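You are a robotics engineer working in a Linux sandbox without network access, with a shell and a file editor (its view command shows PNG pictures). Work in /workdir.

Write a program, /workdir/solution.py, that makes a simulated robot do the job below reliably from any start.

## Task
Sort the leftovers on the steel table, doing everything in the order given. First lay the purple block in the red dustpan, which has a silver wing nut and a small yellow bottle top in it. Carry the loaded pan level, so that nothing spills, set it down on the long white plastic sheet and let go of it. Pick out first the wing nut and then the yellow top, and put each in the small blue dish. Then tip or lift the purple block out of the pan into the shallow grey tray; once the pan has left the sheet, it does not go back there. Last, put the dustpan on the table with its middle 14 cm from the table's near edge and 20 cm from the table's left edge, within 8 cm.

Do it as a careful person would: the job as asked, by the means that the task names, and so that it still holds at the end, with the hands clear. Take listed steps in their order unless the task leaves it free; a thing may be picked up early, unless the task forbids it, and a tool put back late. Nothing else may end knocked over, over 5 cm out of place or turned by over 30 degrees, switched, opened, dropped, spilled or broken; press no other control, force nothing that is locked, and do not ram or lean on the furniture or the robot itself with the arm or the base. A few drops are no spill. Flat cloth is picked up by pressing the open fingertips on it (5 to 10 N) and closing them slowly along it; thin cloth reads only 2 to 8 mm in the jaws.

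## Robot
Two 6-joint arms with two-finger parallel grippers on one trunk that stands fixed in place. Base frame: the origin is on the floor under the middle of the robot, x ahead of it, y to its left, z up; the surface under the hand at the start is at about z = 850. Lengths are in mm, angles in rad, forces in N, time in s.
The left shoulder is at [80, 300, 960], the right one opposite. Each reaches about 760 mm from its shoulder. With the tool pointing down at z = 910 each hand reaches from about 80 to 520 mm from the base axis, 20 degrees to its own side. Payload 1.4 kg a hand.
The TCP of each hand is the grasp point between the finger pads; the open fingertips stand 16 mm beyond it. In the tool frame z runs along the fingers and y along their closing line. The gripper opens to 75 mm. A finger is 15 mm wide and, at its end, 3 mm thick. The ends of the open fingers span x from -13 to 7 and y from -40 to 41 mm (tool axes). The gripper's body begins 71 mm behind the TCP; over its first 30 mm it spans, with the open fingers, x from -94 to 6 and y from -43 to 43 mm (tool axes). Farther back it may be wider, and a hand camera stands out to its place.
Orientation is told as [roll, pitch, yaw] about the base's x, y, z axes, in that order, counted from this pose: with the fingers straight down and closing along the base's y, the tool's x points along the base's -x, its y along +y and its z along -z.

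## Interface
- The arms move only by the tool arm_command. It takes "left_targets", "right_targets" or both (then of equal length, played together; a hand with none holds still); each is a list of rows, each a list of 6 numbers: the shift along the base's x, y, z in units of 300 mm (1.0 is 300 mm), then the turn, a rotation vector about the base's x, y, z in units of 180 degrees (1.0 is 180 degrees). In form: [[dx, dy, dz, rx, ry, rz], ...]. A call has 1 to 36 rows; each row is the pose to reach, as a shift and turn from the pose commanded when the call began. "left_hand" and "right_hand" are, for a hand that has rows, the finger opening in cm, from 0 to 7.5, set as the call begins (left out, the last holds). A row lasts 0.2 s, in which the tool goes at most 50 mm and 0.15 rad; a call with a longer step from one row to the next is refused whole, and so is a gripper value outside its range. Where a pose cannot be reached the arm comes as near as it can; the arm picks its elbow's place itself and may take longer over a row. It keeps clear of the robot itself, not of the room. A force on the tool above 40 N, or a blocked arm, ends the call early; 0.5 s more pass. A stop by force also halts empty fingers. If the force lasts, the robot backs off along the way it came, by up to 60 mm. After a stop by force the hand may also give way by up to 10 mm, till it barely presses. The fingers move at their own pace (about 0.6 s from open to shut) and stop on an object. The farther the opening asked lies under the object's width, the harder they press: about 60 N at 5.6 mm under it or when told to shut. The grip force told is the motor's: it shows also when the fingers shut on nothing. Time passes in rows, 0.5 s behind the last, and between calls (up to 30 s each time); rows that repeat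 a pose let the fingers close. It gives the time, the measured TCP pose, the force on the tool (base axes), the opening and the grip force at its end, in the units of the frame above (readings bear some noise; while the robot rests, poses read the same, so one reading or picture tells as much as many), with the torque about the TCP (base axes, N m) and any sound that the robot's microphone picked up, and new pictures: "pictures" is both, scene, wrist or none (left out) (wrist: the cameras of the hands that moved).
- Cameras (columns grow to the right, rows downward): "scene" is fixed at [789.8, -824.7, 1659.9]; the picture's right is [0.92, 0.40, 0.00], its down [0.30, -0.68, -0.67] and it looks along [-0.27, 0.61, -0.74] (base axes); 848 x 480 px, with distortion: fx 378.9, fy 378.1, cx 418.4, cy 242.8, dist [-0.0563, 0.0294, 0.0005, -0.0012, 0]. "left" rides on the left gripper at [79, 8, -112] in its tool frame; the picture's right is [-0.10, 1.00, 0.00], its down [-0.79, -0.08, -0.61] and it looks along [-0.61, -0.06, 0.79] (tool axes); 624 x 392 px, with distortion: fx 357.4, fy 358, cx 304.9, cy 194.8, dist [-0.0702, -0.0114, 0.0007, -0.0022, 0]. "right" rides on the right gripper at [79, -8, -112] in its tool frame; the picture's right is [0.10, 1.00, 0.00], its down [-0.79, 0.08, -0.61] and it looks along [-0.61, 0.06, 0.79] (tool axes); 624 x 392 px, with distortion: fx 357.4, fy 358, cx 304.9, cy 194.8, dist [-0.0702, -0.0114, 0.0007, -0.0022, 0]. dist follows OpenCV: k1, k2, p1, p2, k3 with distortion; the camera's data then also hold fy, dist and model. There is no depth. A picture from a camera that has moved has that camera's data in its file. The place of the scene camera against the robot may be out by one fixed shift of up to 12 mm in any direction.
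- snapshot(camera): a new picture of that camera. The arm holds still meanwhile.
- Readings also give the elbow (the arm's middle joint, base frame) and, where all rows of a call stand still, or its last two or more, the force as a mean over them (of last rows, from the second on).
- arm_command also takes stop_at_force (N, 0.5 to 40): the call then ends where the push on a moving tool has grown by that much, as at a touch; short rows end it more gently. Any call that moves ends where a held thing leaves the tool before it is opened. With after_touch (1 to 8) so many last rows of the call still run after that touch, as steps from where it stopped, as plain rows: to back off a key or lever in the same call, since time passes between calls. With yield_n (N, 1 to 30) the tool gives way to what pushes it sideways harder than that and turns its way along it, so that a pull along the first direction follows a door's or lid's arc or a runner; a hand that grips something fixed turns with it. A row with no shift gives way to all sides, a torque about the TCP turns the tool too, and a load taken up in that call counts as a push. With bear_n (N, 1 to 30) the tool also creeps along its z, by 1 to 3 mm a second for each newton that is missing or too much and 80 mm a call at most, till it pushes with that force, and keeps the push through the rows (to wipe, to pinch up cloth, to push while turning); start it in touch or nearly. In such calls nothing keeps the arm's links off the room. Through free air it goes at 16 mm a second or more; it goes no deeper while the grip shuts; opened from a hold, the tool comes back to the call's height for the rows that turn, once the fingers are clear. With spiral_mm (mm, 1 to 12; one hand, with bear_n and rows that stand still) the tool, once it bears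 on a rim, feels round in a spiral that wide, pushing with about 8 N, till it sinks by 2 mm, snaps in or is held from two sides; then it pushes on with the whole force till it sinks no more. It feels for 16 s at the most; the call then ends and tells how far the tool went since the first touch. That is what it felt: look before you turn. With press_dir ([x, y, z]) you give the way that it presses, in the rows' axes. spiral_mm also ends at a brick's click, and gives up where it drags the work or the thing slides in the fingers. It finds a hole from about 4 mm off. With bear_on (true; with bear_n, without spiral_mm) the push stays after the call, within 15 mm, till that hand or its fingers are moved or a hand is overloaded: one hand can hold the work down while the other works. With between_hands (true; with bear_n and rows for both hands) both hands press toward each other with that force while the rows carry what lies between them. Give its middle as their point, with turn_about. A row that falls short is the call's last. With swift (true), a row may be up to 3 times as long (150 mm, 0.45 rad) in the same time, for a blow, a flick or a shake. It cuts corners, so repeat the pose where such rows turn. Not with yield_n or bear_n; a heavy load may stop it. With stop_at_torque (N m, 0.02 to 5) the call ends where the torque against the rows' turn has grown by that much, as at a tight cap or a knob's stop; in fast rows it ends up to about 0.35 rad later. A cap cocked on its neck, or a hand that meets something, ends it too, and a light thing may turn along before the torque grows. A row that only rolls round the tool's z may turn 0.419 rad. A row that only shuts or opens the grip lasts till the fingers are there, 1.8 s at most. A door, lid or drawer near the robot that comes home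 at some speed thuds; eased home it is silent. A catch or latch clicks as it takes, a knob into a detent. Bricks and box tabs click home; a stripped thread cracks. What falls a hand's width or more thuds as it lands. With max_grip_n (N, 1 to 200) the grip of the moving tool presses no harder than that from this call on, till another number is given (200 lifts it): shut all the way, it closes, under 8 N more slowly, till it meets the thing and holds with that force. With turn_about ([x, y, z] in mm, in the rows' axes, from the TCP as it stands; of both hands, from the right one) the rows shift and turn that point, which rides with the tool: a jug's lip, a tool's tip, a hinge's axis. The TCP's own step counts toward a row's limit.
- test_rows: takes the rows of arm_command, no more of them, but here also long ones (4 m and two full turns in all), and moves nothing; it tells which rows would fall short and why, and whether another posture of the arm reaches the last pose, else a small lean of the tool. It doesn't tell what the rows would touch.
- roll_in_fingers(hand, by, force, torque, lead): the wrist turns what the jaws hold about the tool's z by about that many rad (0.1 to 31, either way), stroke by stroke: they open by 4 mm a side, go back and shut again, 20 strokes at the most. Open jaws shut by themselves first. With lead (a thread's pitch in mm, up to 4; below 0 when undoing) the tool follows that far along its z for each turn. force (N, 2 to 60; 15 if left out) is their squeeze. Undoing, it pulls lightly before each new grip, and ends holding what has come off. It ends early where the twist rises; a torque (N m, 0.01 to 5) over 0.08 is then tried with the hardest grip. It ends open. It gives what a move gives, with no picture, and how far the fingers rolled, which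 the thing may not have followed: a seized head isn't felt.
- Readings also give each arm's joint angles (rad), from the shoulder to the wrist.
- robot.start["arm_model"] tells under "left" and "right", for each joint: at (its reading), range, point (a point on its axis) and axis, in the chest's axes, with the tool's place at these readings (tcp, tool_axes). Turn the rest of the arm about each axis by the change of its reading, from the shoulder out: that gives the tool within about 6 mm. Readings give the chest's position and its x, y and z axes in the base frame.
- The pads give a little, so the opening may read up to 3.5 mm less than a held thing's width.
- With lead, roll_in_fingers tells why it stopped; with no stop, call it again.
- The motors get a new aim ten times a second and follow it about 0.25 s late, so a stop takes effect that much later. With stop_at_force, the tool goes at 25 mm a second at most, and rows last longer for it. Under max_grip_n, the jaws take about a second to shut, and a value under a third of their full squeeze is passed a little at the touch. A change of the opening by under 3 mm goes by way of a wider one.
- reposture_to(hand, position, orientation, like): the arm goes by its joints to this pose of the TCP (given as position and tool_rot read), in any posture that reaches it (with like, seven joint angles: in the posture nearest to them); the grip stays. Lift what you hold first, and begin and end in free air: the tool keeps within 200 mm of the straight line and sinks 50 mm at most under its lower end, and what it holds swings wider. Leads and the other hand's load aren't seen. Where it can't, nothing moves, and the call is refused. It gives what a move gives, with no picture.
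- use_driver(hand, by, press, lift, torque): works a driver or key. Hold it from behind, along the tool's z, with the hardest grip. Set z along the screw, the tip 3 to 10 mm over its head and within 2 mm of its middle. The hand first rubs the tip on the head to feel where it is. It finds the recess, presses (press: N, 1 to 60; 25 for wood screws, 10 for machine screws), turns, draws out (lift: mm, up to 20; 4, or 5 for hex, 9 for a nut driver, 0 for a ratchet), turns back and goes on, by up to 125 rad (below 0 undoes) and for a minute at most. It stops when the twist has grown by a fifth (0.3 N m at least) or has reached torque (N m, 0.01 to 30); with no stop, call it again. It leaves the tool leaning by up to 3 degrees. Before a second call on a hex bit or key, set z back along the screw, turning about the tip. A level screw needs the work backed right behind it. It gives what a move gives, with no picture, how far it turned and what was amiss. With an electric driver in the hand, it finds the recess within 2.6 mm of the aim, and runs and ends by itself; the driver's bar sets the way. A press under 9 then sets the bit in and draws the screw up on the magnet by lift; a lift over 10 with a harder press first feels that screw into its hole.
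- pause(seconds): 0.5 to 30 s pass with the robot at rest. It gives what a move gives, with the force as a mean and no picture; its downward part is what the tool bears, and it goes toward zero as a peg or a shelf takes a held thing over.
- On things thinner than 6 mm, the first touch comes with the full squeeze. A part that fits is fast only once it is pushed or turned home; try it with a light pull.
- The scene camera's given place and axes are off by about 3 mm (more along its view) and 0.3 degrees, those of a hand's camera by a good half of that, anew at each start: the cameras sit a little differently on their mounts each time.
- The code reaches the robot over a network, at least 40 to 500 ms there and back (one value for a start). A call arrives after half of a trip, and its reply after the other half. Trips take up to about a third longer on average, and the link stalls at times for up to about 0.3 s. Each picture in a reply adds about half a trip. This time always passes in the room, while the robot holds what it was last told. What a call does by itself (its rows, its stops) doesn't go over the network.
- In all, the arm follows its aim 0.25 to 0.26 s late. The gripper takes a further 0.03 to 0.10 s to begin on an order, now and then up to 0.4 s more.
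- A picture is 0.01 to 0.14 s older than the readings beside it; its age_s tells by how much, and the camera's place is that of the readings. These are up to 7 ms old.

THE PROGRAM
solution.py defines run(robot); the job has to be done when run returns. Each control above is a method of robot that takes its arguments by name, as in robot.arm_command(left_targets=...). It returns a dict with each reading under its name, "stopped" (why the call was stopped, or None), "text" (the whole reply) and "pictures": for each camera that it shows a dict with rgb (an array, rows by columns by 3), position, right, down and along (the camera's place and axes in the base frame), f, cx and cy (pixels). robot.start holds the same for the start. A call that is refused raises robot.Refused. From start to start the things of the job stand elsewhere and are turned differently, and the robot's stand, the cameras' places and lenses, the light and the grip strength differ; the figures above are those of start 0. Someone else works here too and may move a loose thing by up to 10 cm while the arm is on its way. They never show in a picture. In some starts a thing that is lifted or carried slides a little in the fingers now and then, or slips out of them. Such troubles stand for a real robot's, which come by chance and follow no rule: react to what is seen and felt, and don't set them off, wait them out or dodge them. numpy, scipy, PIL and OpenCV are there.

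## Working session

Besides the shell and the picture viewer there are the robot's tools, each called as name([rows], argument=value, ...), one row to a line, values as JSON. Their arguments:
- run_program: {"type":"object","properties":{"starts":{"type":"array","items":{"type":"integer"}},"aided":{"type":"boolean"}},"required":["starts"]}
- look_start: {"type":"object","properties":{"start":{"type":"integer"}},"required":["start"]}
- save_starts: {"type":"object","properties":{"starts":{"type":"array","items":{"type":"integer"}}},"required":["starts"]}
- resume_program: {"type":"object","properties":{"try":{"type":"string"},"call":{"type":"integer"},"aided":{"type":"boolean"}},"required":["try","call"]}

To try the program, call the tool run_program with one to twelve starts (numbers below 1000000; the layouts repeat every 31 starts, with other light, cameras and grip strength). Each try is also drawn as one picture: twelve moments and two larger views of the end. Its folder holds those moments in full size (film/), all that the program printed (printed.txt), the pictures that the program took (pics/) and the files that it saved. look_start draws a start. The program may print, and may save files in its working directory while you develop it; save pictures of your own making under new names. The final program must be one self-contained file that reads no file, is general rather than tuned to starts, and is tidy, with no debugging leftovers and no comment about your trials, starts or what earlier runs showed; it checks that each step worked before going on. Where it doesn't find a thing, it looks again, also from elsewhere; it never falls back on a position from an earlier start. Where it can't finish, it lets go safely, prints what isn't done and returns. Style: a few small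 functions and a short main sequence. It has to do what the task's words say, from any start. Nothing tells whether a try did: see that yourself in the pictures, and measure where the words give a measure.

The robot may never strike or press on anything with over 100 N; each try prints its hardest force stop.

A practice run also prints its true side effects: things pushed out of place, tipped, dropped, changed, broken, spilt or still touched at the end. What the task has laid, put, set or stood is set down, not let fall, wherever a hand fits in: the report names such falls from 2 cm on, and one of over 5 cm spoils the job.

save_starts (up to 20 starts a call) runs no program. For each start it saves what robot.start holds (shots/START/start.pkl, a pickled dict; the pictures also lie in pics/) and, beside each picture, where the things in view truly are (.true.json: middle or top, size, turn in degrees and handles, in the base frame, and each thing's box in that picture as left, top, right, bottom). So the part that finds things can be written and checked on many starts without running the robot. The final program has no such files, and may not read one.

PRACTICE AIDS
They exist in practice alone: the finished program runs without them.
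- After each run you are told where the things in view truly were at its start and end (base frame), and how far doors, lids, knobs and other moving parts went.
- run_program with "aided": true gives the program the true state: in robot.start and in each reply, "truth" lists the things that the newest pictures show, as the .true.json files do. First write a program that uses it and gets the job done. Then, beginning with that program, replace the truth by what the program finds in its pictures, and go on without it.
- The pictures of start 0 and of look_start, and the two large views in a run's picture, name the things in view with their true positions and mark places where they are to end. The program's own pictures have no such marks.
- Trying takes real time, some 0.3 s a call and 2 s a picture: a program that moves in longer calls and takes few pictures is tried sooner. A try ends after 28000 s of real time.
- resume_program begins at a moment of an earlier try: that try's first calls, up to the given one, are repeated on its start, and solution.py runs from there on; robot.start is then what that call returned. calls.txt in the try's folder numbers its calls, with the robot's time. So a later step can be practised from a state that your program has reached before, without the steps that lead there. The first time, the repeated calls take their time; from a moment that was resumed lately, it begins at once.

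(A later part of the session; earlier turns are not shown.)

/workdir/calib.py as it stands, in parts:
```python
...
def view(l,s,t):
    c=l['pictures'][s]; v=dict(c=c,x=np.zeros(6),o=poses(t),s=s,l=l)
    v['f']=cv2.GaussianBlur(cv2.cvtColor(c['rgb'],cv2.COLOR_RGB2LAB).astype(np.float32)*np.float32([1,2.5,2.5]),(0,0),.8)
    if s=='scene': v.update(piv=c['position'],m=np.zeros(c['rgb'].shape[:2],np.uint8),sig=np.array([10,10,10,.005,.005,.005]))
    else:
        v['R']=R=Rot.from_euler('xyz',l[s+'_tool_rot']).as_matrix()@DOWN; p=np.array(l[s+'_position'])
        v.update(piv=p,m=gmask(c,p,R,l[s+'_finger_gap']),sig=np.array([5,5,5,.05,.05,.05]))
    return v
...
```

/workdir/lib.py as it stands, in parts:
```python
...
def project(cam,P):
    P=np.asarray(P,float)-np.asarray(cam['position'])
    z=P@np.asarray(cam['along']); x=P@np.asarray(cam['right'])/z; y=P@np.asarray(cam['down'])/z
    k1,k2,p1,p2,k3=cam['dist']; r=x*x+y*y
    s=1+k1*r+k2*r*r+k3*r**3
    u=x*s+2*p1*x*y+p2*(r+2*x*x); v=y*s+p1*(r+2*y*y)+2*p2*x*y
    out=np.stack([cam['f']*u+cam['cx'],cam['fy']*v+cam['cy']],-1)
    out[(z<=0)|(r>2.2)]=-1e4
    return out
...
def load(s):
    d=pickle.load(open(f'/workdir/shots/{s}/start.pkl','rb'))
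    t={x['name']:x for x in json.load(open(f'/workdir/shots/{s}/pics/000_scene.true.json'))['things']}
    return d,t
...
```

View /tmp/m.png

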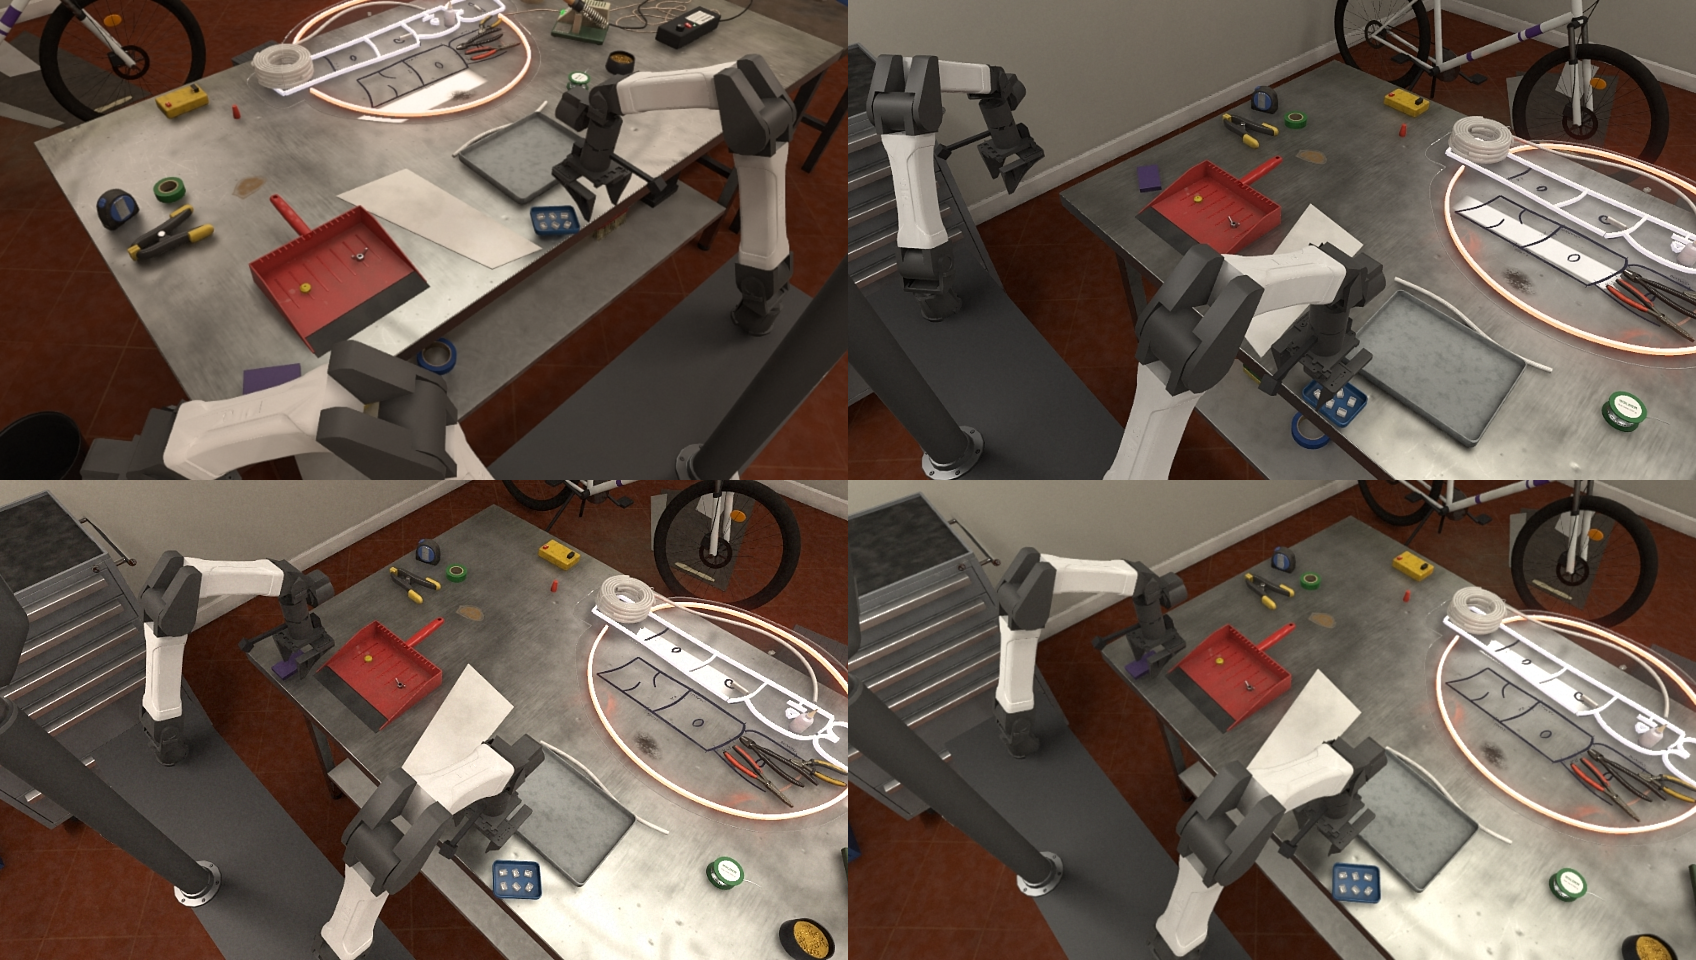

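```bash
cd /workdir
cat > part1_see.py <<'E'
"""Sorts the leftovers on the steel table: block, wing nut and bottle top, by way of the dustpan.

Lengths are in mm and poses are 4 x 4 matrices in the base frame. A hand's pose has its origin
at the TCP, and its axes are the base's when the fingers point down and close along y.
A thing's pose has its origin on its underside.
"""
from dataclasses import dataclass
from itertools import product

import cv2
import numpy as np
from scipy.optimize import least_squares
from scipy.spatial import cKDTree
from scipy.spatial.transform import Rotation

TABLE_Z = 850.0
WORK_AREA = np.array([(260, -720), (800, 600)])
FINGER = np.array([(-7, 0, -16), (-7, 3, -16), (8, 0, -11), (8, 3, -11), (62, 0, 60),
                   (62, 24, 66), (-8, 24, 52), (-9, 24, 70), (-8, 0, 70)], float)
PALM = np.array(list(product((-8, 60), (-50, 0, 50), (66, 90))), float)


# ---------------------------------------------------------------- geometry

def frame(position=(0, 0, 0), yaw=0.0, lean=0.0, roll=0.0):
    """A pose from angles in degrees; a positive lean points the fingers forward."""
    pose = np.eye(4)
    pose[:3, :3] = Rotation.from_euler("ZYX", [yaw, -lean, roll], degrees=True).as_matrix()
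    pose[:3, 3] = position
    return pose


def angles(pose):
    """Yaw, lean and roll of a pose, in degrees."""
    return Rotation.from_matrix(pose[:3, :3]).as_euler("ZYX", degrees=True) * (1, -1, 1)


def apply(pose, points):
    return np.asarray(points, float) @ pose[:3, :3].T + pose[:3, 3]


def shifted(pose, x=0.0, y=0.0, z=0.0):
    return frame((x, y, z)) @ pose


def nudged(pose, change):
    """The pose shifted by change[:3] and turned about its origin by change[3:] (degrees)."""
    out = shifted(pose, *change[:3])
    out[:3, :3] = Rotation.from_rotvec(change[3:], degrees=True).as_matrix() @ pose[:3, :3]
    return out


def rectangle(x0, x1, half_width, z):
    return np.array([(x0, -half_width, z), (x1, -half_width, z),
                     (x1, half_width, z), (x0, half_width, z)], float)


def ring(corners):
    """The edges of a closed polygon."""
    return np.stack([corners, np.roll(corners, -1, axis=0)], axis=1).astype(float)


def along(edges, spacing):
    """Points spread evenly over edges, and the index of the edge that each lies on."""
    counts = np.ceil(np.linalg.norm(edges[:, 1] - edges[:, 0], axis=1) / spacing).astype(int)
    index = np.repeat(np.arange(len(edges)), counts)
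    share = np.concatenate([(np.arange(n) + 0.5) / n for n in counts])[:, None]
    return edges[index, 0] * (1 - share) + edges[index, 1] * share, index


def fingers(gap):
    return [(FINGER + (0, gap / 2, 0)) * (1, side, 1) for side in (1, -1)]


# ---------------------------------------------------------------- the things

@dataclass(eq=False)
class Thing:
    name: str
    hue: float | None                 # degrees; None for a grey or white thing
    face: np.ndarray                  # the level polygon that shows this colour
    outline: np.ndarray = None        # level edges by which it is recognised
    edges: np.ndarray = None          # edges of the coloured body, for an exact fit
    turns: tuple = (-90, 90)          # the yaws that differ in looks


PAN_SIDE = np.array([(-124, 122.5, 2), (33, 122.5, 48), (82.5, 122.5, 48), (82.5, 122.5, 1)])
PAN_WALLS = np.concatenate([ring(PAN_SIDE), ring(PAN_SIDE * (1, -1, 1)),
                            np.stack([PAN_SIDE[2:], PAN_SIDE[2:] * (1, -1, 1)], axis=1)])
PAN_LIP = rectangle(-133.5, -88, 121, 4)
BLOCK_TOP, DISH_RIM = rectangle(-45, 45, 25, 12), rectangle(-45, 45, 35, 17)
TRAY_RIM, TABLE_CORNER = rectangle(-100, 100, 130, 22), rectangle(0, 300, 200, 0) - (0, 200, 0)
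SHEET_TOP = np.array([(187, 126, 3), (-165, 14, 3), (-188, -97, 3), (164, -44, 3)], float)

PAN = Thing("dustpan", 1, rectangle(-88, 80, 120, 4), ring(PAN_LIP),
            np.concatenate([ring(PAN_LIP)[1:2], PAN_WALLS]), turns=(-180, 180))
BLOCK = Thing("purple block", 258, BLOCK_TOP, ring(BLOCK_TOP),
              np.concatenate([ring(BLOCK_TOP), ring(BLOCK_TOP * (1, 1, 0))]))
DISH = Thing("blue dish", 215, DISH_RIM, ring(DISH_RIM),
             np.concatenate([ring(DISH_RIM), ring(rectangle(-42, 42, 32, 1))]))
TRAY = Thing("grey tray", None, TRAY_RIM, ring(TRAY_RIM))
SHEET = Thing("white sheet", None, SHEET_TOP, ring(SHEET_TOP), turns=(-180, 180))
CORNER = Thing("table's near left corner", None, TABLE_CORNER, ring(TABLE_CORNER)[2:],
               turns=(-20, 20))
NUT = Thing("wing nut", None, rectangle(-19, 19, 6, 19))
TOP = Thing("yellow top", 50, rectangle(-9, 9, 9, 11))


# ---------------------------------------------------------------- seeing

class View:
    """A picture with its camera's pose, and a mask of what the robot does not hide in it."""

    def __init__(self, picture, correction):
        self.lens = picture
        self.pose = frame(picture["position"])
        self.pose[:3, :3] = np.transpose([picture[axis] for axis in ("right", "down", "along")])
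        self.pose = correction @ self.pose
        rgb = cv2.GaussianBlur(np.asarray(picture["rgb"], np.float32) + 1, (0, 0), 0.7) / 256
        greys = rgb[rgb.min(axis=2) > 0.7 * rgb.max(axis=2)]
        rgb /= np.median(greys / greys.min(axis=1, keepdims=True), axis=0)
        self.hsv = cv2.cvtColor(rgb, cv2.COLOR_RGB2HSV)
        self.lab = cv2.cvtColor(rgb, cv2.COLOR_RGB2Lab)
        self.free = np.ones(rgb.shape[:2], np.float32)

    def project(self, points):
        local = apply(np.linalg.inv(self.pose), points)
        x, y = np.moveaxis(local[..., :2] / np.maximum(local[..., 2:], 5), -1, 0)
        k1, k2, p1, p2, k3 = self.lens["dist"]
        r = np.minimum(x * x + y * y, 2)
        scale = 1 + r * (k1 + r * (k2 + r * k3)) + 2 * np.clip(p1 * y + p2 * x, -0.1, 0.1)
        return np.stack([self.lens["f"] * (x * scale + p2 * r) + self.lens["cx"],
                         self.lens["fy"] * (y * scale + p1 * r) + self.lens["cy"]], axis=-1)

    def hide(self, points, margin=10):
        """Masks out a convex body."""
        hull = cv2.convexHull(self.project(points).astype(np.int32))
        cv2.fillConvexPoly(self.free, hull, 0)
        cv2.polylines(self.free, [hull], True, 0, 2 * margin)

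    def colour(self, hue):
        """1 where the picture has this hue (None: no hue at all), else 0."""
        if hue is None:
            return np.float32(self.hsv[..., 1] < 0.2)
        off = np.abs((self.hsv[..., 0] - hue + 180) % 360 - 180)
        return np.float32((off < (9 if hue == PAN.hue else 18)) & (self.hsv[..., 1] > 0.22))

    def plane(self, low, high, z, step):
        """The pixel of each point of a level grid; sampling there gives a view from above."""
        x, y = np.mgrid[low[0]:high[0]:step, low[1]:high[1]:step]
        return self.project(np.dstack([x, y, np.full_like(x, z)]))


def sample(image, pixels):
    return cv2.remap(image, pixels.astype(np.float32), None, cv2.INTER_LINEAR)


def evidence(view, thing, pixels):
    """Edge direction (as a doubled angle) and agreement in colour, seen from above."""
    lab = cv2.GaussianBlur(sample(view.lab, pixels), (0, 0), 0.6)
    gx, gy = (cv2.Sobel(lab, -1, *order, scale=1 / 8) for order in ((0, 1), (1, 0)))
    xx, yy, xy = (gx * gx).sum(axis=2), (gy * gy).sum(axis=2), (gx * gy).sum(axis=2)
    strength = xx + yy + (0.3 if thing.hue is None else 3.0)
    colour = sample(view.colour(thing.hue), pixels) - (1.0 if thing.hue is None else 0.7)
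    free = cv2.erode(np.floor(sample(view.free, pixels)), np.ones((5, 5)))
    return np.dstack([(xx - yy) / strength, 2 * xy / strength, colour]) * free[..., None]


def template(thing, yaw, step, half):
    """The evidence that a thing with this yaw would give."""
    turn = frame(yaw=yaw)
    out = np.zeros((2 * half + 1, 2 * half + 1, 3), np.float32)
    face = np.round(apply(turn, thing.face)[:, 1::-1] / step).astype(np.int32) + half
    cv2.fillConvexPoly(out, face, (0, 0, 1))
    out /= out.sum()
    edges = apply(turn, thing.outline) / step
    points, index = along(edges, 0.5)
    dx, dy, _ = (edges[:, 1] - edges[:, 0]).T
    doubled = 2 * np.arctan2(dy, dx)[index]
    cells = np.round(points[:, :2]).astype(int) + half
    np.add.at(out[..., :2], tuple(cells.T), np.c_[np.cos(doubled), np.sin(doubled)] / len(points))
    return out


def match_outline(view, thing, area, z):
    """The pose within the area that suits a thing's outline best, and a score up to about 1."""
    radius = np.linalg.norm(np.vstack([thing.face, *thing.outline])[:, :2], axis=1).max()
    step = 3.0 if radius > 100 else 2.0
    half = int(radius / step) + 2
    pixels = view.plane(area[0] - half * step, area[1] + half * step, z + thing.face[0, 2], step)
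    seen = evidence(view, thing, pixels)
    best = None, -np.inf
    for yaw in np.arange(*thing.turns, np.degrees(2 * step / radius)):
        scores = cv2.matchTemplate(seen, template(thing, yaw, step, half), cv2.TM_CCORR)
        _, score, _, (col, row) = cv2.minMaxLoc(scores)
        if score > best[1]:
            best = frame((*(area[0] + (row * step, col * step)), z), yaw), score
    return best


def silhouette(thing, eye):
    """The edges that bound a thing's colour as seen from the eye (in the thing's frame)."""
    rays = thing.edges - eye
    normals = np.cross(rays[:, 0], rays[:, 1])
    sides = rays.reshape(-1, 3) @ (normals / np.linalg.norm(normals, axis=1)[:, None]).T
    bounding = (sides.min(axis=0) > -1) | (sides.max(axis=0) < 1)
    bounding[0] |= thing is PAN                       # the border between lip and floor
    return thing.edges[bounding]


def trace_edges(view, thing, pose, reach):
    """Points of a thing's silhouette, each with its normal and the edge pixel found along it."""
    edges = silhouette(thing, apply(np.linalg.inv(pose), view.pose[:3, 3]))
    points, index = along(edges, 4)
    pixels = view.project(apply(pose, points))
    ahead = view.project(apply(pose, points + 0.01 * (edges[index, 1] - edges[index, 0])))
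    normals = (ahead - pixels)[:, ::-1] * (1, -1)
    inward = view.project(apply(pose, thing.face.mean(axis=0))) - pixels
    normals *= np.sign((normals * inward).sum(axis=1, keepdims=True))
    normals /= np.linalg.norm(normals, axis=1, keepdims=True) + 1e-9
    lines = pixels[:, None] + np.arange(-reach - 3, reach + 3.1, 0.5)[:, None] * normals[:, None]
    colour, lab, free = (sample(i, lines) for i in (view.colour(thing.hue), view.lab, view.free))
    rise = (colour[:, 12:] - colour[:, :-12]) * np.floor(free[:, 12:] * free[:, :-12])
    quality = rise * np.linalg.norm(lab[:, 7:-5] - lab[:, 5:-7], axis=2)
    visible = free[:, 2 * reach:2 * reach + 13].min(axis=1) > 0.99
    found = visible & (quality.max(axis=1) > 1)
    targets = lines[np.arange(len(lines)), quality.argmax(axis=1) + 6]
    return points[found], normals[found], targets[found], visible.sum()


def fit_edges(view, thing, pose, thing_play, mount, mount_play):
    """Fits a thing to its edges by nudging it and the mount that the camera rides on.

    The plays tell how far each may be off (x, y, z and three turns). Returns the thing's pose,
    the mount's nudge and the share of the visible edges that agree.
    """
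    play = np.r_[thing_play, mount_play].astype(float)
    change = np.zeros(12)

    def apparent(change):
        own, mounts = np.split(change * play, 2)
        return mount @ np.linalg.inv(nudged(mount, mounts)) @ nudged(pose, own)

    def misfit(change):
        return ((view.project(apply(apparent(change), points)) - targets) * normals).sum(axis=1)

    scale = view.lens["f"] / np.linalg.norm(pose[:3, 3] - view.pose[:3, 3])
    for tolerance in (20, 12, 6, 3, 2):
        reach = int(min(tolerance * scale, 2 * tolerance)) + 2
        points, normals, targets, visible = trace_edges(view, thing, apparent(change), reach)
        if len(points) < 20:
            return pose, np.zeros(6), 0.0
        change = least_squares(lambda c: np.r_[np.arctan(3 * misfit(c) / reach), c], change).x
    own, mounts = np.split(change * play, 2)
    return nudged(pose, own), mounts, (np.abs(misfit(change)) < 1.5 + scale).sum() / visible
E
cat > t_scene.py <<'E'
import sys,time
from part1_see import *
from lib import load,pickle,moved,save,tile
np.set_printoptions(precision=1,suppress=True,linewidth=200)
X=pickle.load(open('camerr.pkl','rb'))
def truth(t):
    o={}
    for th,n,dy,off in((PAN,'dustpan',180,(-38,0,-32)),(SHEET,'white acrylic offcut',90,(0,-15,-1)),(DISH,'dish for end caps',0,(0,0,-4)),(TRAY,'tray for cut strokes',0,(0,0,-3)),(BLOCK,'purple acrylic block',0,(0,0,-6)),(NUT,'wing nut',0,(0,0,-9)),(TOP,'yellow bottle top',0,(0,0,-5)),(CORNER,'bare back strip of the steel table',90,(-145,970,0))):
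        if n in t: o[th]=frame(t[n].get('centre',t[n].get('top')),t[n]['yaw']-dy)@frame(off)
    return o
def err(th,p,T):
    per=360 if th.turns[1]!=90 else 180
    return np.r_[(p-T)[:3,3],(angles(p)[0]-angles(T)[0]+per/2)%per-per/2]
def hand(d,s): r=np.degrees(d[s+'_tool_rot']); return frame(d[s+'_position'],r[2],-r[1],r[0])
def one(s):
    d,t=load(s); T=truth(t); T[CORNER]=T[PAN]@frame((-210,320,0)); c=d['pictures']['scene']; v=View(c,np.eye(4)); out={}
    cube=np.array(list(product((-1,1),repeat=3)))*38
    for a,y in(('left',300),('right',-300)):
        H=hand(d,a); J=[np.array((80,y,960)),np.array(d[a+'_elbow'])+(0,0,30),apply(H,(44,0,240)),apply(H,(44,0,100))]
        for p,q in zip(J,J[1:]): v.hide(np.vstack([p+cube,q+cube]),2)
        v.hide(apply(H,np.vstack(fingers(75))),2)
    for th in(PAN,BLOCK,DISH,TRAY,SHEET,CORNER):
        t0=time.time(); p,sc=match_outline(v,th,WORK_AREA,850); q=1
        if th.edges is not None: p,m,q=fit_edges(v,th,p,(20,20,0,0,0,10),v.pose,np.zeros(6))
        out[th.name]=(err(th,p,T[th]),sc,q,time.time()-t0)
    return out
if __name__=='__main__':
    from multiprocessing import Pool
    cv2.setNumThreads(1)
    R=Pool(2).map(one,range(100))
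    for n in R[0]:
        E=np.array([r[n][0]-np.r_[np.median([x[0][:3] for x in r.values()],0),0] for r in R]); S=np.array([r[n][1:] for r in R]); bad=(np.linalg.norm(E[:,:2],axis=1)>15)|(abs(E[:,3])>8)
        print(n,'rms',np.sqrt((E[~bad]**2).mean(0)),'score%',np.percentile(S[~bad,0]*100,[0,5,20,50]),'fit%',np.percentile(S[~bad,1]*100,[0,5,20,50]),'t',S[:,2].mean().round(2))
        for s in np.where(bad)[0]: print('    bad',s,E[s],S[s,:2]*100)
E
time python3 t_scene.py
```

```text
/workdir/t_scene.py:33: RuntimeWarning: Mean of empty slice.
  print(n,'rms',np.sqrt((E[~bad]**2).mean(0)),'score%',np.percentile(S[~bad,0]*100,[0,5,20,50]),'fit%',np.percentile(S[~bad,1]*100,[0,5,20,50]),'t',S[:,2].mean().round(2))
numpy/_core/_methods.py:136: RuntimeWarning: invalid value encountered in divide
  ret = um.true_divide(
Traceback (most recent call last):
  File "/workdir/t_scene.py", line 33, in <module>
    print(n,'rms',np.sqrt((E[~bad]**2).mean(0)),'score%',np.percentile(S[~bad,0]*100,[0,5,20,50]),'fit%',np.percentile(S[~bad,1]*100,[0,5,20,50]),'t',S[:,2].mean().round(2))
                                                         ~~~~~~~~~~~~~^^^^^^^^^^^^^^^^^^^^^^^^^^^
IndexError: index -1 is out of bounds for axis 0 with size 0

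real	7m49.054s
user	14m50.107s
sys	0m2.737s
```

```bash
cd /workdir && ls -la && cat part1_see.py
```

```text
total 100
drwxr-xr-x   6 agent agent  4096 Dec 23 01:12 .
drwxr-xr-x  22 root  root   4096 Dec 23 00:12 ..
-rw-r--r--   1 agent agent  1049 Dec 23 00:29 base.py
-rw-r--r--   1 agent agent  7264 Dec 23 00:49 calib.py
-rw-r--r--   1 agent agent 25339 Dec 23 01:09 camerr.pkl
-rw-r--r--   1 agent agent   849 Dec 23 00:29 kin.py
-rw-r--r--   1 agent agent  2484 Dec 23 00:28 lib.py
-rw-r--r--   1 agent agent 12077 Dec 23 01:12 part1_see.py
drwxr-xr-x   2 agent agent  4096 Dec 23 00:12 pics
drwxr-xr-x  11 agent agent  4096 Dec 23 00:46 runs
-rw-r--r--   1 agent agent   320 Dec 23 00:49 shape.npy
drwxr-xr-x 102 agent agent  4096 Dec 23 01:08 shots
-rw-r--r--   1 agent agent  1889 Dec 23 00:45 solution.py
drwxr-xr-x   3 agent agent  4096 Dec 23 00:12 start0
-rw-r--r--   1 agent agent  2217 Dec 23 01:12 t_scene.py
"""Sorts the leftovers on the steel table: block, wing nut and bottle top, by way of the dustpan.

Lengths are in mm and poses are 4 x 4 matrices in the base frame. A hand's pose has its origin
at the TCP, and its axes are the base's when the fingers point down and close along y.
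A thing's pose has its origin on its underside.
"""
from dataclasses import dataclass
from itertools import product

import cv2
import numpy as np
from scipy.optimize import least_squares
from scipy.spatial import cKDTree
from scipy.spatial.transform import Rotation

TABLE_Z = 850.0
WORK_AREA = np.array([(260, -720), (800, 600)])
FINGER = np.array([(-7, 0, -16), (-7, 3, -16), (8, 0, -11), (8, 3, -11), (62, 0, 60),
                   (62, 24, 66), (-8, 24, 52), (-9, 24, 70), (-8, 0, 70)], float)
PALM = np.array(list(product((-8, 60), (-50, 0, 50), (66, 90))), float)


# ---------------------------------------------------------------- geometry

def frame(position=(0, 0, 0), yaw=0.0, lean=0.0, roll=0.0):
    """A pose from angles in degrees; a positive lean points the fingers forward."""
    pose = np.eye(4)
    pose[:3, :3] = Rotation.from_euler("ZYX", [yaw, -lean, roll], degrees=True).as_matrix()
    pose[:3, 3] = position
    return pose


def angles(pose):
    """Yaw, lean and roll of a pose, in degrees."""
    return Rotation.from_matrix(pose[:3, :3]).as_euler("ZYX", degrees=True) * (1, -1, 1)


def apply(pose, points):
    return np.asarray(points, float) @ pose[:3, :3].T + pose[:3, 3]


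def shifted(pose, x=0.0, y=0.0, z=0.0):
    return frame((x, y, z)) @ pose


def nudged(pose, change):
    """The pose shifted by change[:3] and turned about its origin by change[3:] (degrees)."""
    out = shifted(pose, *change[:3])
    out[:3, :3] = Rotation.from_rotvec(change[3:], degrees=True).as_matrix() @ pose[:3, :3]
    return out


def rectangle(x0, x1, half_width, z):
    return np.array([(x0, -half_width, z), (x1, -half_width, z),
                     (x1, half_width, z), (x0, half_width, z)], float)


def ring(corners):
    """The edges of a closed polygon."""
    return np.stack([corners, np.roll(corners, -1, axis=0)], axis=1).astype(float)


def along(edges, spacing):
    """Points spread evenly over edges, and the index of the edge that each lies on."""
    counts = np.ceil(np.linalg.norm(edges[:, 1] - edges[:, 0], axis=1) / spacing).astype(int)
    index = np.repeat(np.arange(len(edges)), counts)
    share = np.concatenate([(np.arange(n) + 0.5) / n for n in counts])[:, None]
    return edges[index, 0] * (1 - share) + edges[index, 1] * share, index


def fingers(gap):
    return [(FINGER + (0, gap / 2, 0)) * (1, side, 1) for side in (1, -1)]


# ---------------------------------------------------------------- the things

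@dataclass(eq=False)
class Thing:
    name: str
    hue: float | None                 # degrees; None for a grey or white thing
    face: np.ndarray                  # the level polygon that shows this colour
    outline: np.ndarray = None        # level edges by which it is recognised
    edges: np.ndarray = None          # edges of the coloured body, for an exact fit
    turns: tuple = (-90, 90)          # the yaws that differ in looks


PAN_SIDE = np.array([(-124, 122.5, 2), (33, 122.5, 48), (82.5, 122.5, 48), (82.5, 122.5, 1)])
PAN_WALLS = np.concatenate([ring(PAN_SIDE), ring(PAN_SIDE * (1, -1, 1)),
                            np.stack([PAN_SIDE[2:], PAN_SIDE[2:] * (1, -1, 1)], axis=1)])
PAN_LIP = rectangle(-133.5, -88, 121, 4)
BLOCK_TOP, DISH_RIM = rectangle(-45, 45, 25, 12), rectangle(-45, 45, 35, 17)
TRAY_RIM, TABLE_CORNER = rectangle(-100, 100, 130, 22), rectangle(0, 300, 200, 0) - (0, 200, 0)
SHEET_TOP = np.array([(187, 126, 3), (-165, 14, 3), (-188, -97, 3), (164, -44, 3)], float)

PAN = Thing("dustpan", 1, rectangle(-88, 80, 120, 4), ring(PAN_LIP),
            np.concatenate([ring(PAN_LIP)[1:2], PAN_WALLS]), turns=(-180, 180))
BLOCK = Thing("purple block", 258, BLOCK_TOP, ring(BLOCK_TOP),
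              np.concatenate([ring(BLOCK_TOP), ring(BLOCK_TOP * (1, 1, 0))]))
DISH = Thing("blue dish", 215, DISH_RIM, ring(DISH_RIM),
             np.concatenate([ring(DISH_RIM), ring(rectangle(-42, 42, 32, 1))]))
TRAY = Thing("grey tray", None, TRAY_RIM, ring(TRAY_RIM))
SHEET = Thing("white sheet", None, SHEET_TOP, ring(SHEET_TOP), turns=(-180, 180))
CORNER = Thing("table's near left corner", None, TABLE_CORNER, ring(TABLE_CORNER)[2:],
               turns=(-20, 20))
NUT = Thing("wing nut", None, rectangle(-19, 19, 6, 19))
TOP = Thing("yellow top", 50, rectangle(-9, 9, 9, 11))


# ---------------------------------------------------------------- seeing

class View:
    """A picture with its camera's pose, and a mask of what the robot does not hide in it."""

    def __init__(self, picture, correction):
        self.lens = picture
        self.pose = frame(picture["position"])
        self.pose[:3, :3] = np.transpose([picture[axis] for axis in ("right", "down", "along")])
        self.pose = correction @ self.pose
        rgb = cv2.GaussianBlur(np.asarray(picture["rgb"], np.float32) + 1, (0, 0), 0.7) / 256
        greys = rgb[rgb.min(axis=2) > 0.7 * rgb.max(axis=2)]
        rgb /= np.median(greys / greys.min(axis=1, keepdims=True), axis=0)
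        self.hsv = cv2.cvtColor(rgb, cv2.COLOR_RGB2HSV)
        self.lab = cv2.cvtColor(rgb, cv2.COLOR_RGB2Lab)
        self.free = np.ones(rgb.shape[:2], np.float32)

    def project(self, points):
        local = apply(np.linalg.inv(self.pose), points)
        x, y = np.moveaxis(local[..., :2] / np.maximum(local[..., 2:], 5), -1, 0)
        k1, k2, p1, p2, k3 = self.lens["dist"]
        r = np.minimum(x * x + y * y, 2)
        scale = 1 + r * (k1 + r * (k2 + r * k3)) + 2 * np.clip(p1 * y + p2 * x, -0.1, 0.1)
        return np.stack([self.lens["f"] * (x * scale + p2 * r) + self.lens["cx"],
                         self.lens["fy"] * (y * scale + p1 * r) + self.lens["cy"]], axis=-1)

    def hide(self, points, margin=10):
        """Masks out a convex body."""
        hull = cv2.convexHull(self.project(points).astype(np.int32))
        cv2.fillConvexPoly(self.free, hull, 0)
        cv2.polylines(self.free, [hull], True, 0, 2 * margin)

    def colour(self, hue):
        """1 where the picture has this hue (None: no hue at all), else 0."""
        if hue is None:
            return np.float32(self.hsv[..., 1] < 0.2)
        off = np.abs((self.hsv[..., 0] - hue + 180) % 360 - 180)
        return np.float32((off < (9 if hue == PAN.hue else 18)) & (self.hsv[..., 1] > 0.22))

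    def plane(self, low, high, z, step):
        """The pixel of each point of a level grid; sampling there gives a view from above."""
        x, y = np.mgrid[low[0]:high[0]:step, low[1]:high[1]:step]
        return self.project(np.dstack([x, y, np.full_like(x, z)]))


def sample(image, pixels):
    return cv2.remap(image, pixels.astype(np.float32), None, cv2.INTER_LINEAR)


def evidence(view, thing, pixels):
    """Edge direction (as a doubled angle) and agreement in colour, seen from above."""
    lab = cv2.GaussianBlur(sample(view.lab, pixels), (0, 0), 0.6)
    gx, gy = (cv2.Sobel(lab, -1, *order, scale=1 / 8) for order in ((0, 1), (1, 0)))
    xx, yy, xy = (gx * gx).sum(axis=2), (gy * gy).sum(axis=2), (gx * gy).sum(axis=2)
    strength = xx + yy + (0.3 if thing.hue is None else 3.0)
    colour = sample(view.colour(thing.hue), pixels) - (1.0 if thing.hue is None else 0.7)
    free = cv2.erode(np.floor(sample(view.free, pixels)), np.ones((5, 5)))
    return np.dstack([(xx - yy) / strength, 2 * xy / strength, colour]) * free[..., None]


def template(thing, yaw, step, half):
    """The evidence that a thing with this yaw would give."""
    turn = frame(yaw=yaw)
    out = np.zeros((2 * half + 1, 2 * half + 1, 3), np.float32)
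    face = np.round(apply(turn, thing.face)[:, 1::-1] / step).astype(np.int32) + half
    cv2.fillConvexPoly(out, face, (0, 0, 1))
    out /= out.sum()
    edges = apply(turn, thing.outline) / step
    points, index = along(edges, 0.5)
    dx, dy, _ = (edges[:, 1] - edges[:, 0]).T
    doubled = 2 * np.arctan2(dy, dx)[index]
    cells = np.round(points[:, :2]).astype(int) + half
    np.add.at(out[..., :2], tuple(cells.T), np.c_[np.cos(doubled), np.sin(doubled)] / len(points))
    return out


def match_outline(view, thing, area, z):
    """The pose within the area that suits a thing's outline best, and a score up to about 1."""
    radius = np.linalg.norm(np.vstack([thing.face, *thing.outline])[:, :2], axis=1).max()
    step = 3.0 if radius > 100 else 2.0
    half = int(radius / step) + 2
    pixels = view.plane(area[0] - half * step, area[1] + half * step, z + thing.face[0, 2], step)
    seen = evidence(view, thing, pixels)
    best = None, -np.inf
    for yaw in np.arange(*thing.turns, np.degrees(2 * step / radius)):
        scores = cv2.matchTemplate(seen, template(thing, yaw, step, half), cv2.TM_CCORR)
        _, score, _, (col, row) = cv2.minMaxLoc(scores)
        if score > best[1]:
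            best = frame((*(area[0] + (row * step, col * step)), z), yaw), score
    return best


def silhouette(thing, eye):
    """The edges that bound a thing's colour as seen from the eye (in the thing's frame)."""
    rays = thing.edges - eye
    normals = np.cross(rays[:, 0], rays[:, 1])
    sides = rays.reshape(-1, 3) @ (normals / np.linalg.norm(normals, axis=1)[:, None]).T
    bounding = (sides.min(axis=0) > -1) | (sides.max(axis=0) < 1)
    bounding[0] |= thing is PAN                       # the border between lip and floor
    return thing.edges[bounding]


def trace_edges(view, thing, pose, reach):
    """Points of a thing's silhouette, each with its normal and the edge pixel found along it."""
    edges = silhouette(thing, apply(np.linalg.inv(pose), view.pose[:3, 3]))
    points, index = along(edges, 4)
    pixels = view.project(apply(pose, points))
    ahead = view.project(apply(pose, points + 0.01 * (edges[index, 1] - edges[index, 0])))
    normals = (ahead - pixels)[:, ::-1] * (1, -1)
    inward = view.project(apply(pose, thing.face.mean(axis=0))) - pixels
    normals *= np.sign((normals * inward).sum(axis=1, keepdims=True))
    normals /= np.linalg.norm(normals, axis=1, keepdims=True) + 1e-9
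    lines = pixels[:, None] + np.arange(-reach - 3, reach + 3.1, 0.5)[:, None] * normals[:, None]
    colour, lab, free = (sample(i, lines) for i in (view.colour(thing.hue), view.lab, view.free))
    rise = (colour[:, 12:] - colour[:, :-12]) * np.floor(free[:, 12:] * free[:, :-12])
    quality = rise * np.linalg.norm(lab[:, 7:-5] - lab[:, 5:-7], axis=2)
    visible = free[:, 2 * reach:2 * reach + 13].min(axis=1) > 0.99
    found = visible & (quality.max(axis=1) > 1)
    targets = lines[np.arange(len(lines)), quality.argmax(axis=1) + 6]
    return points[found], normals[found], targets[found], visible.sum()


def fit_edges(view, thing, pose, thing_play, mount, mount_play):
    """Fits a thing to its edges by nudging it and the mount that the camera rides on.

    The plays tell how far each may be off (x, y, z and three turns). Returns the thing's pose,
    the mount's nudge and the share of the visible edges that agree.
    """
    play = np.r_[thing_play, mount_play].astype(float)
    change = np.zeros(12)

    def apparent(change):
        own, mounts = np.split(change * play, 2)
        return mount @ np.linalg.inv(nudged(mount, mounts)) @ nudged(pose, own)

    def misfit(change):
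        return ((view.project(apply(apparent(change), points)) - targets) * normals).sum(axis=1)

    scale = view.lens["f"] / np.linalg.norm(pose[:3, 3] - view.pose[:3, 3])
    for tolerance in (20, 12, 6, 3, 2):
        reach = int(min(tolerance * scale, 2 * tolerance)) + 2
        points, normals, targets, visible = trace_edges(view, thing, apparent(change), reach)
        if len(points) < 20:
            return pose, np.zeros(6), 0.0
        change = least_squares(lambda c: np.r_[np.arctan(3 * misfit(c) / reach), c], change).x
    own, mounts = np.split(change * play, 2)
    return nudged(pose, own), mounts, (np.abs(misfit(change)) < 1.5 + scale).sum() / visible
```

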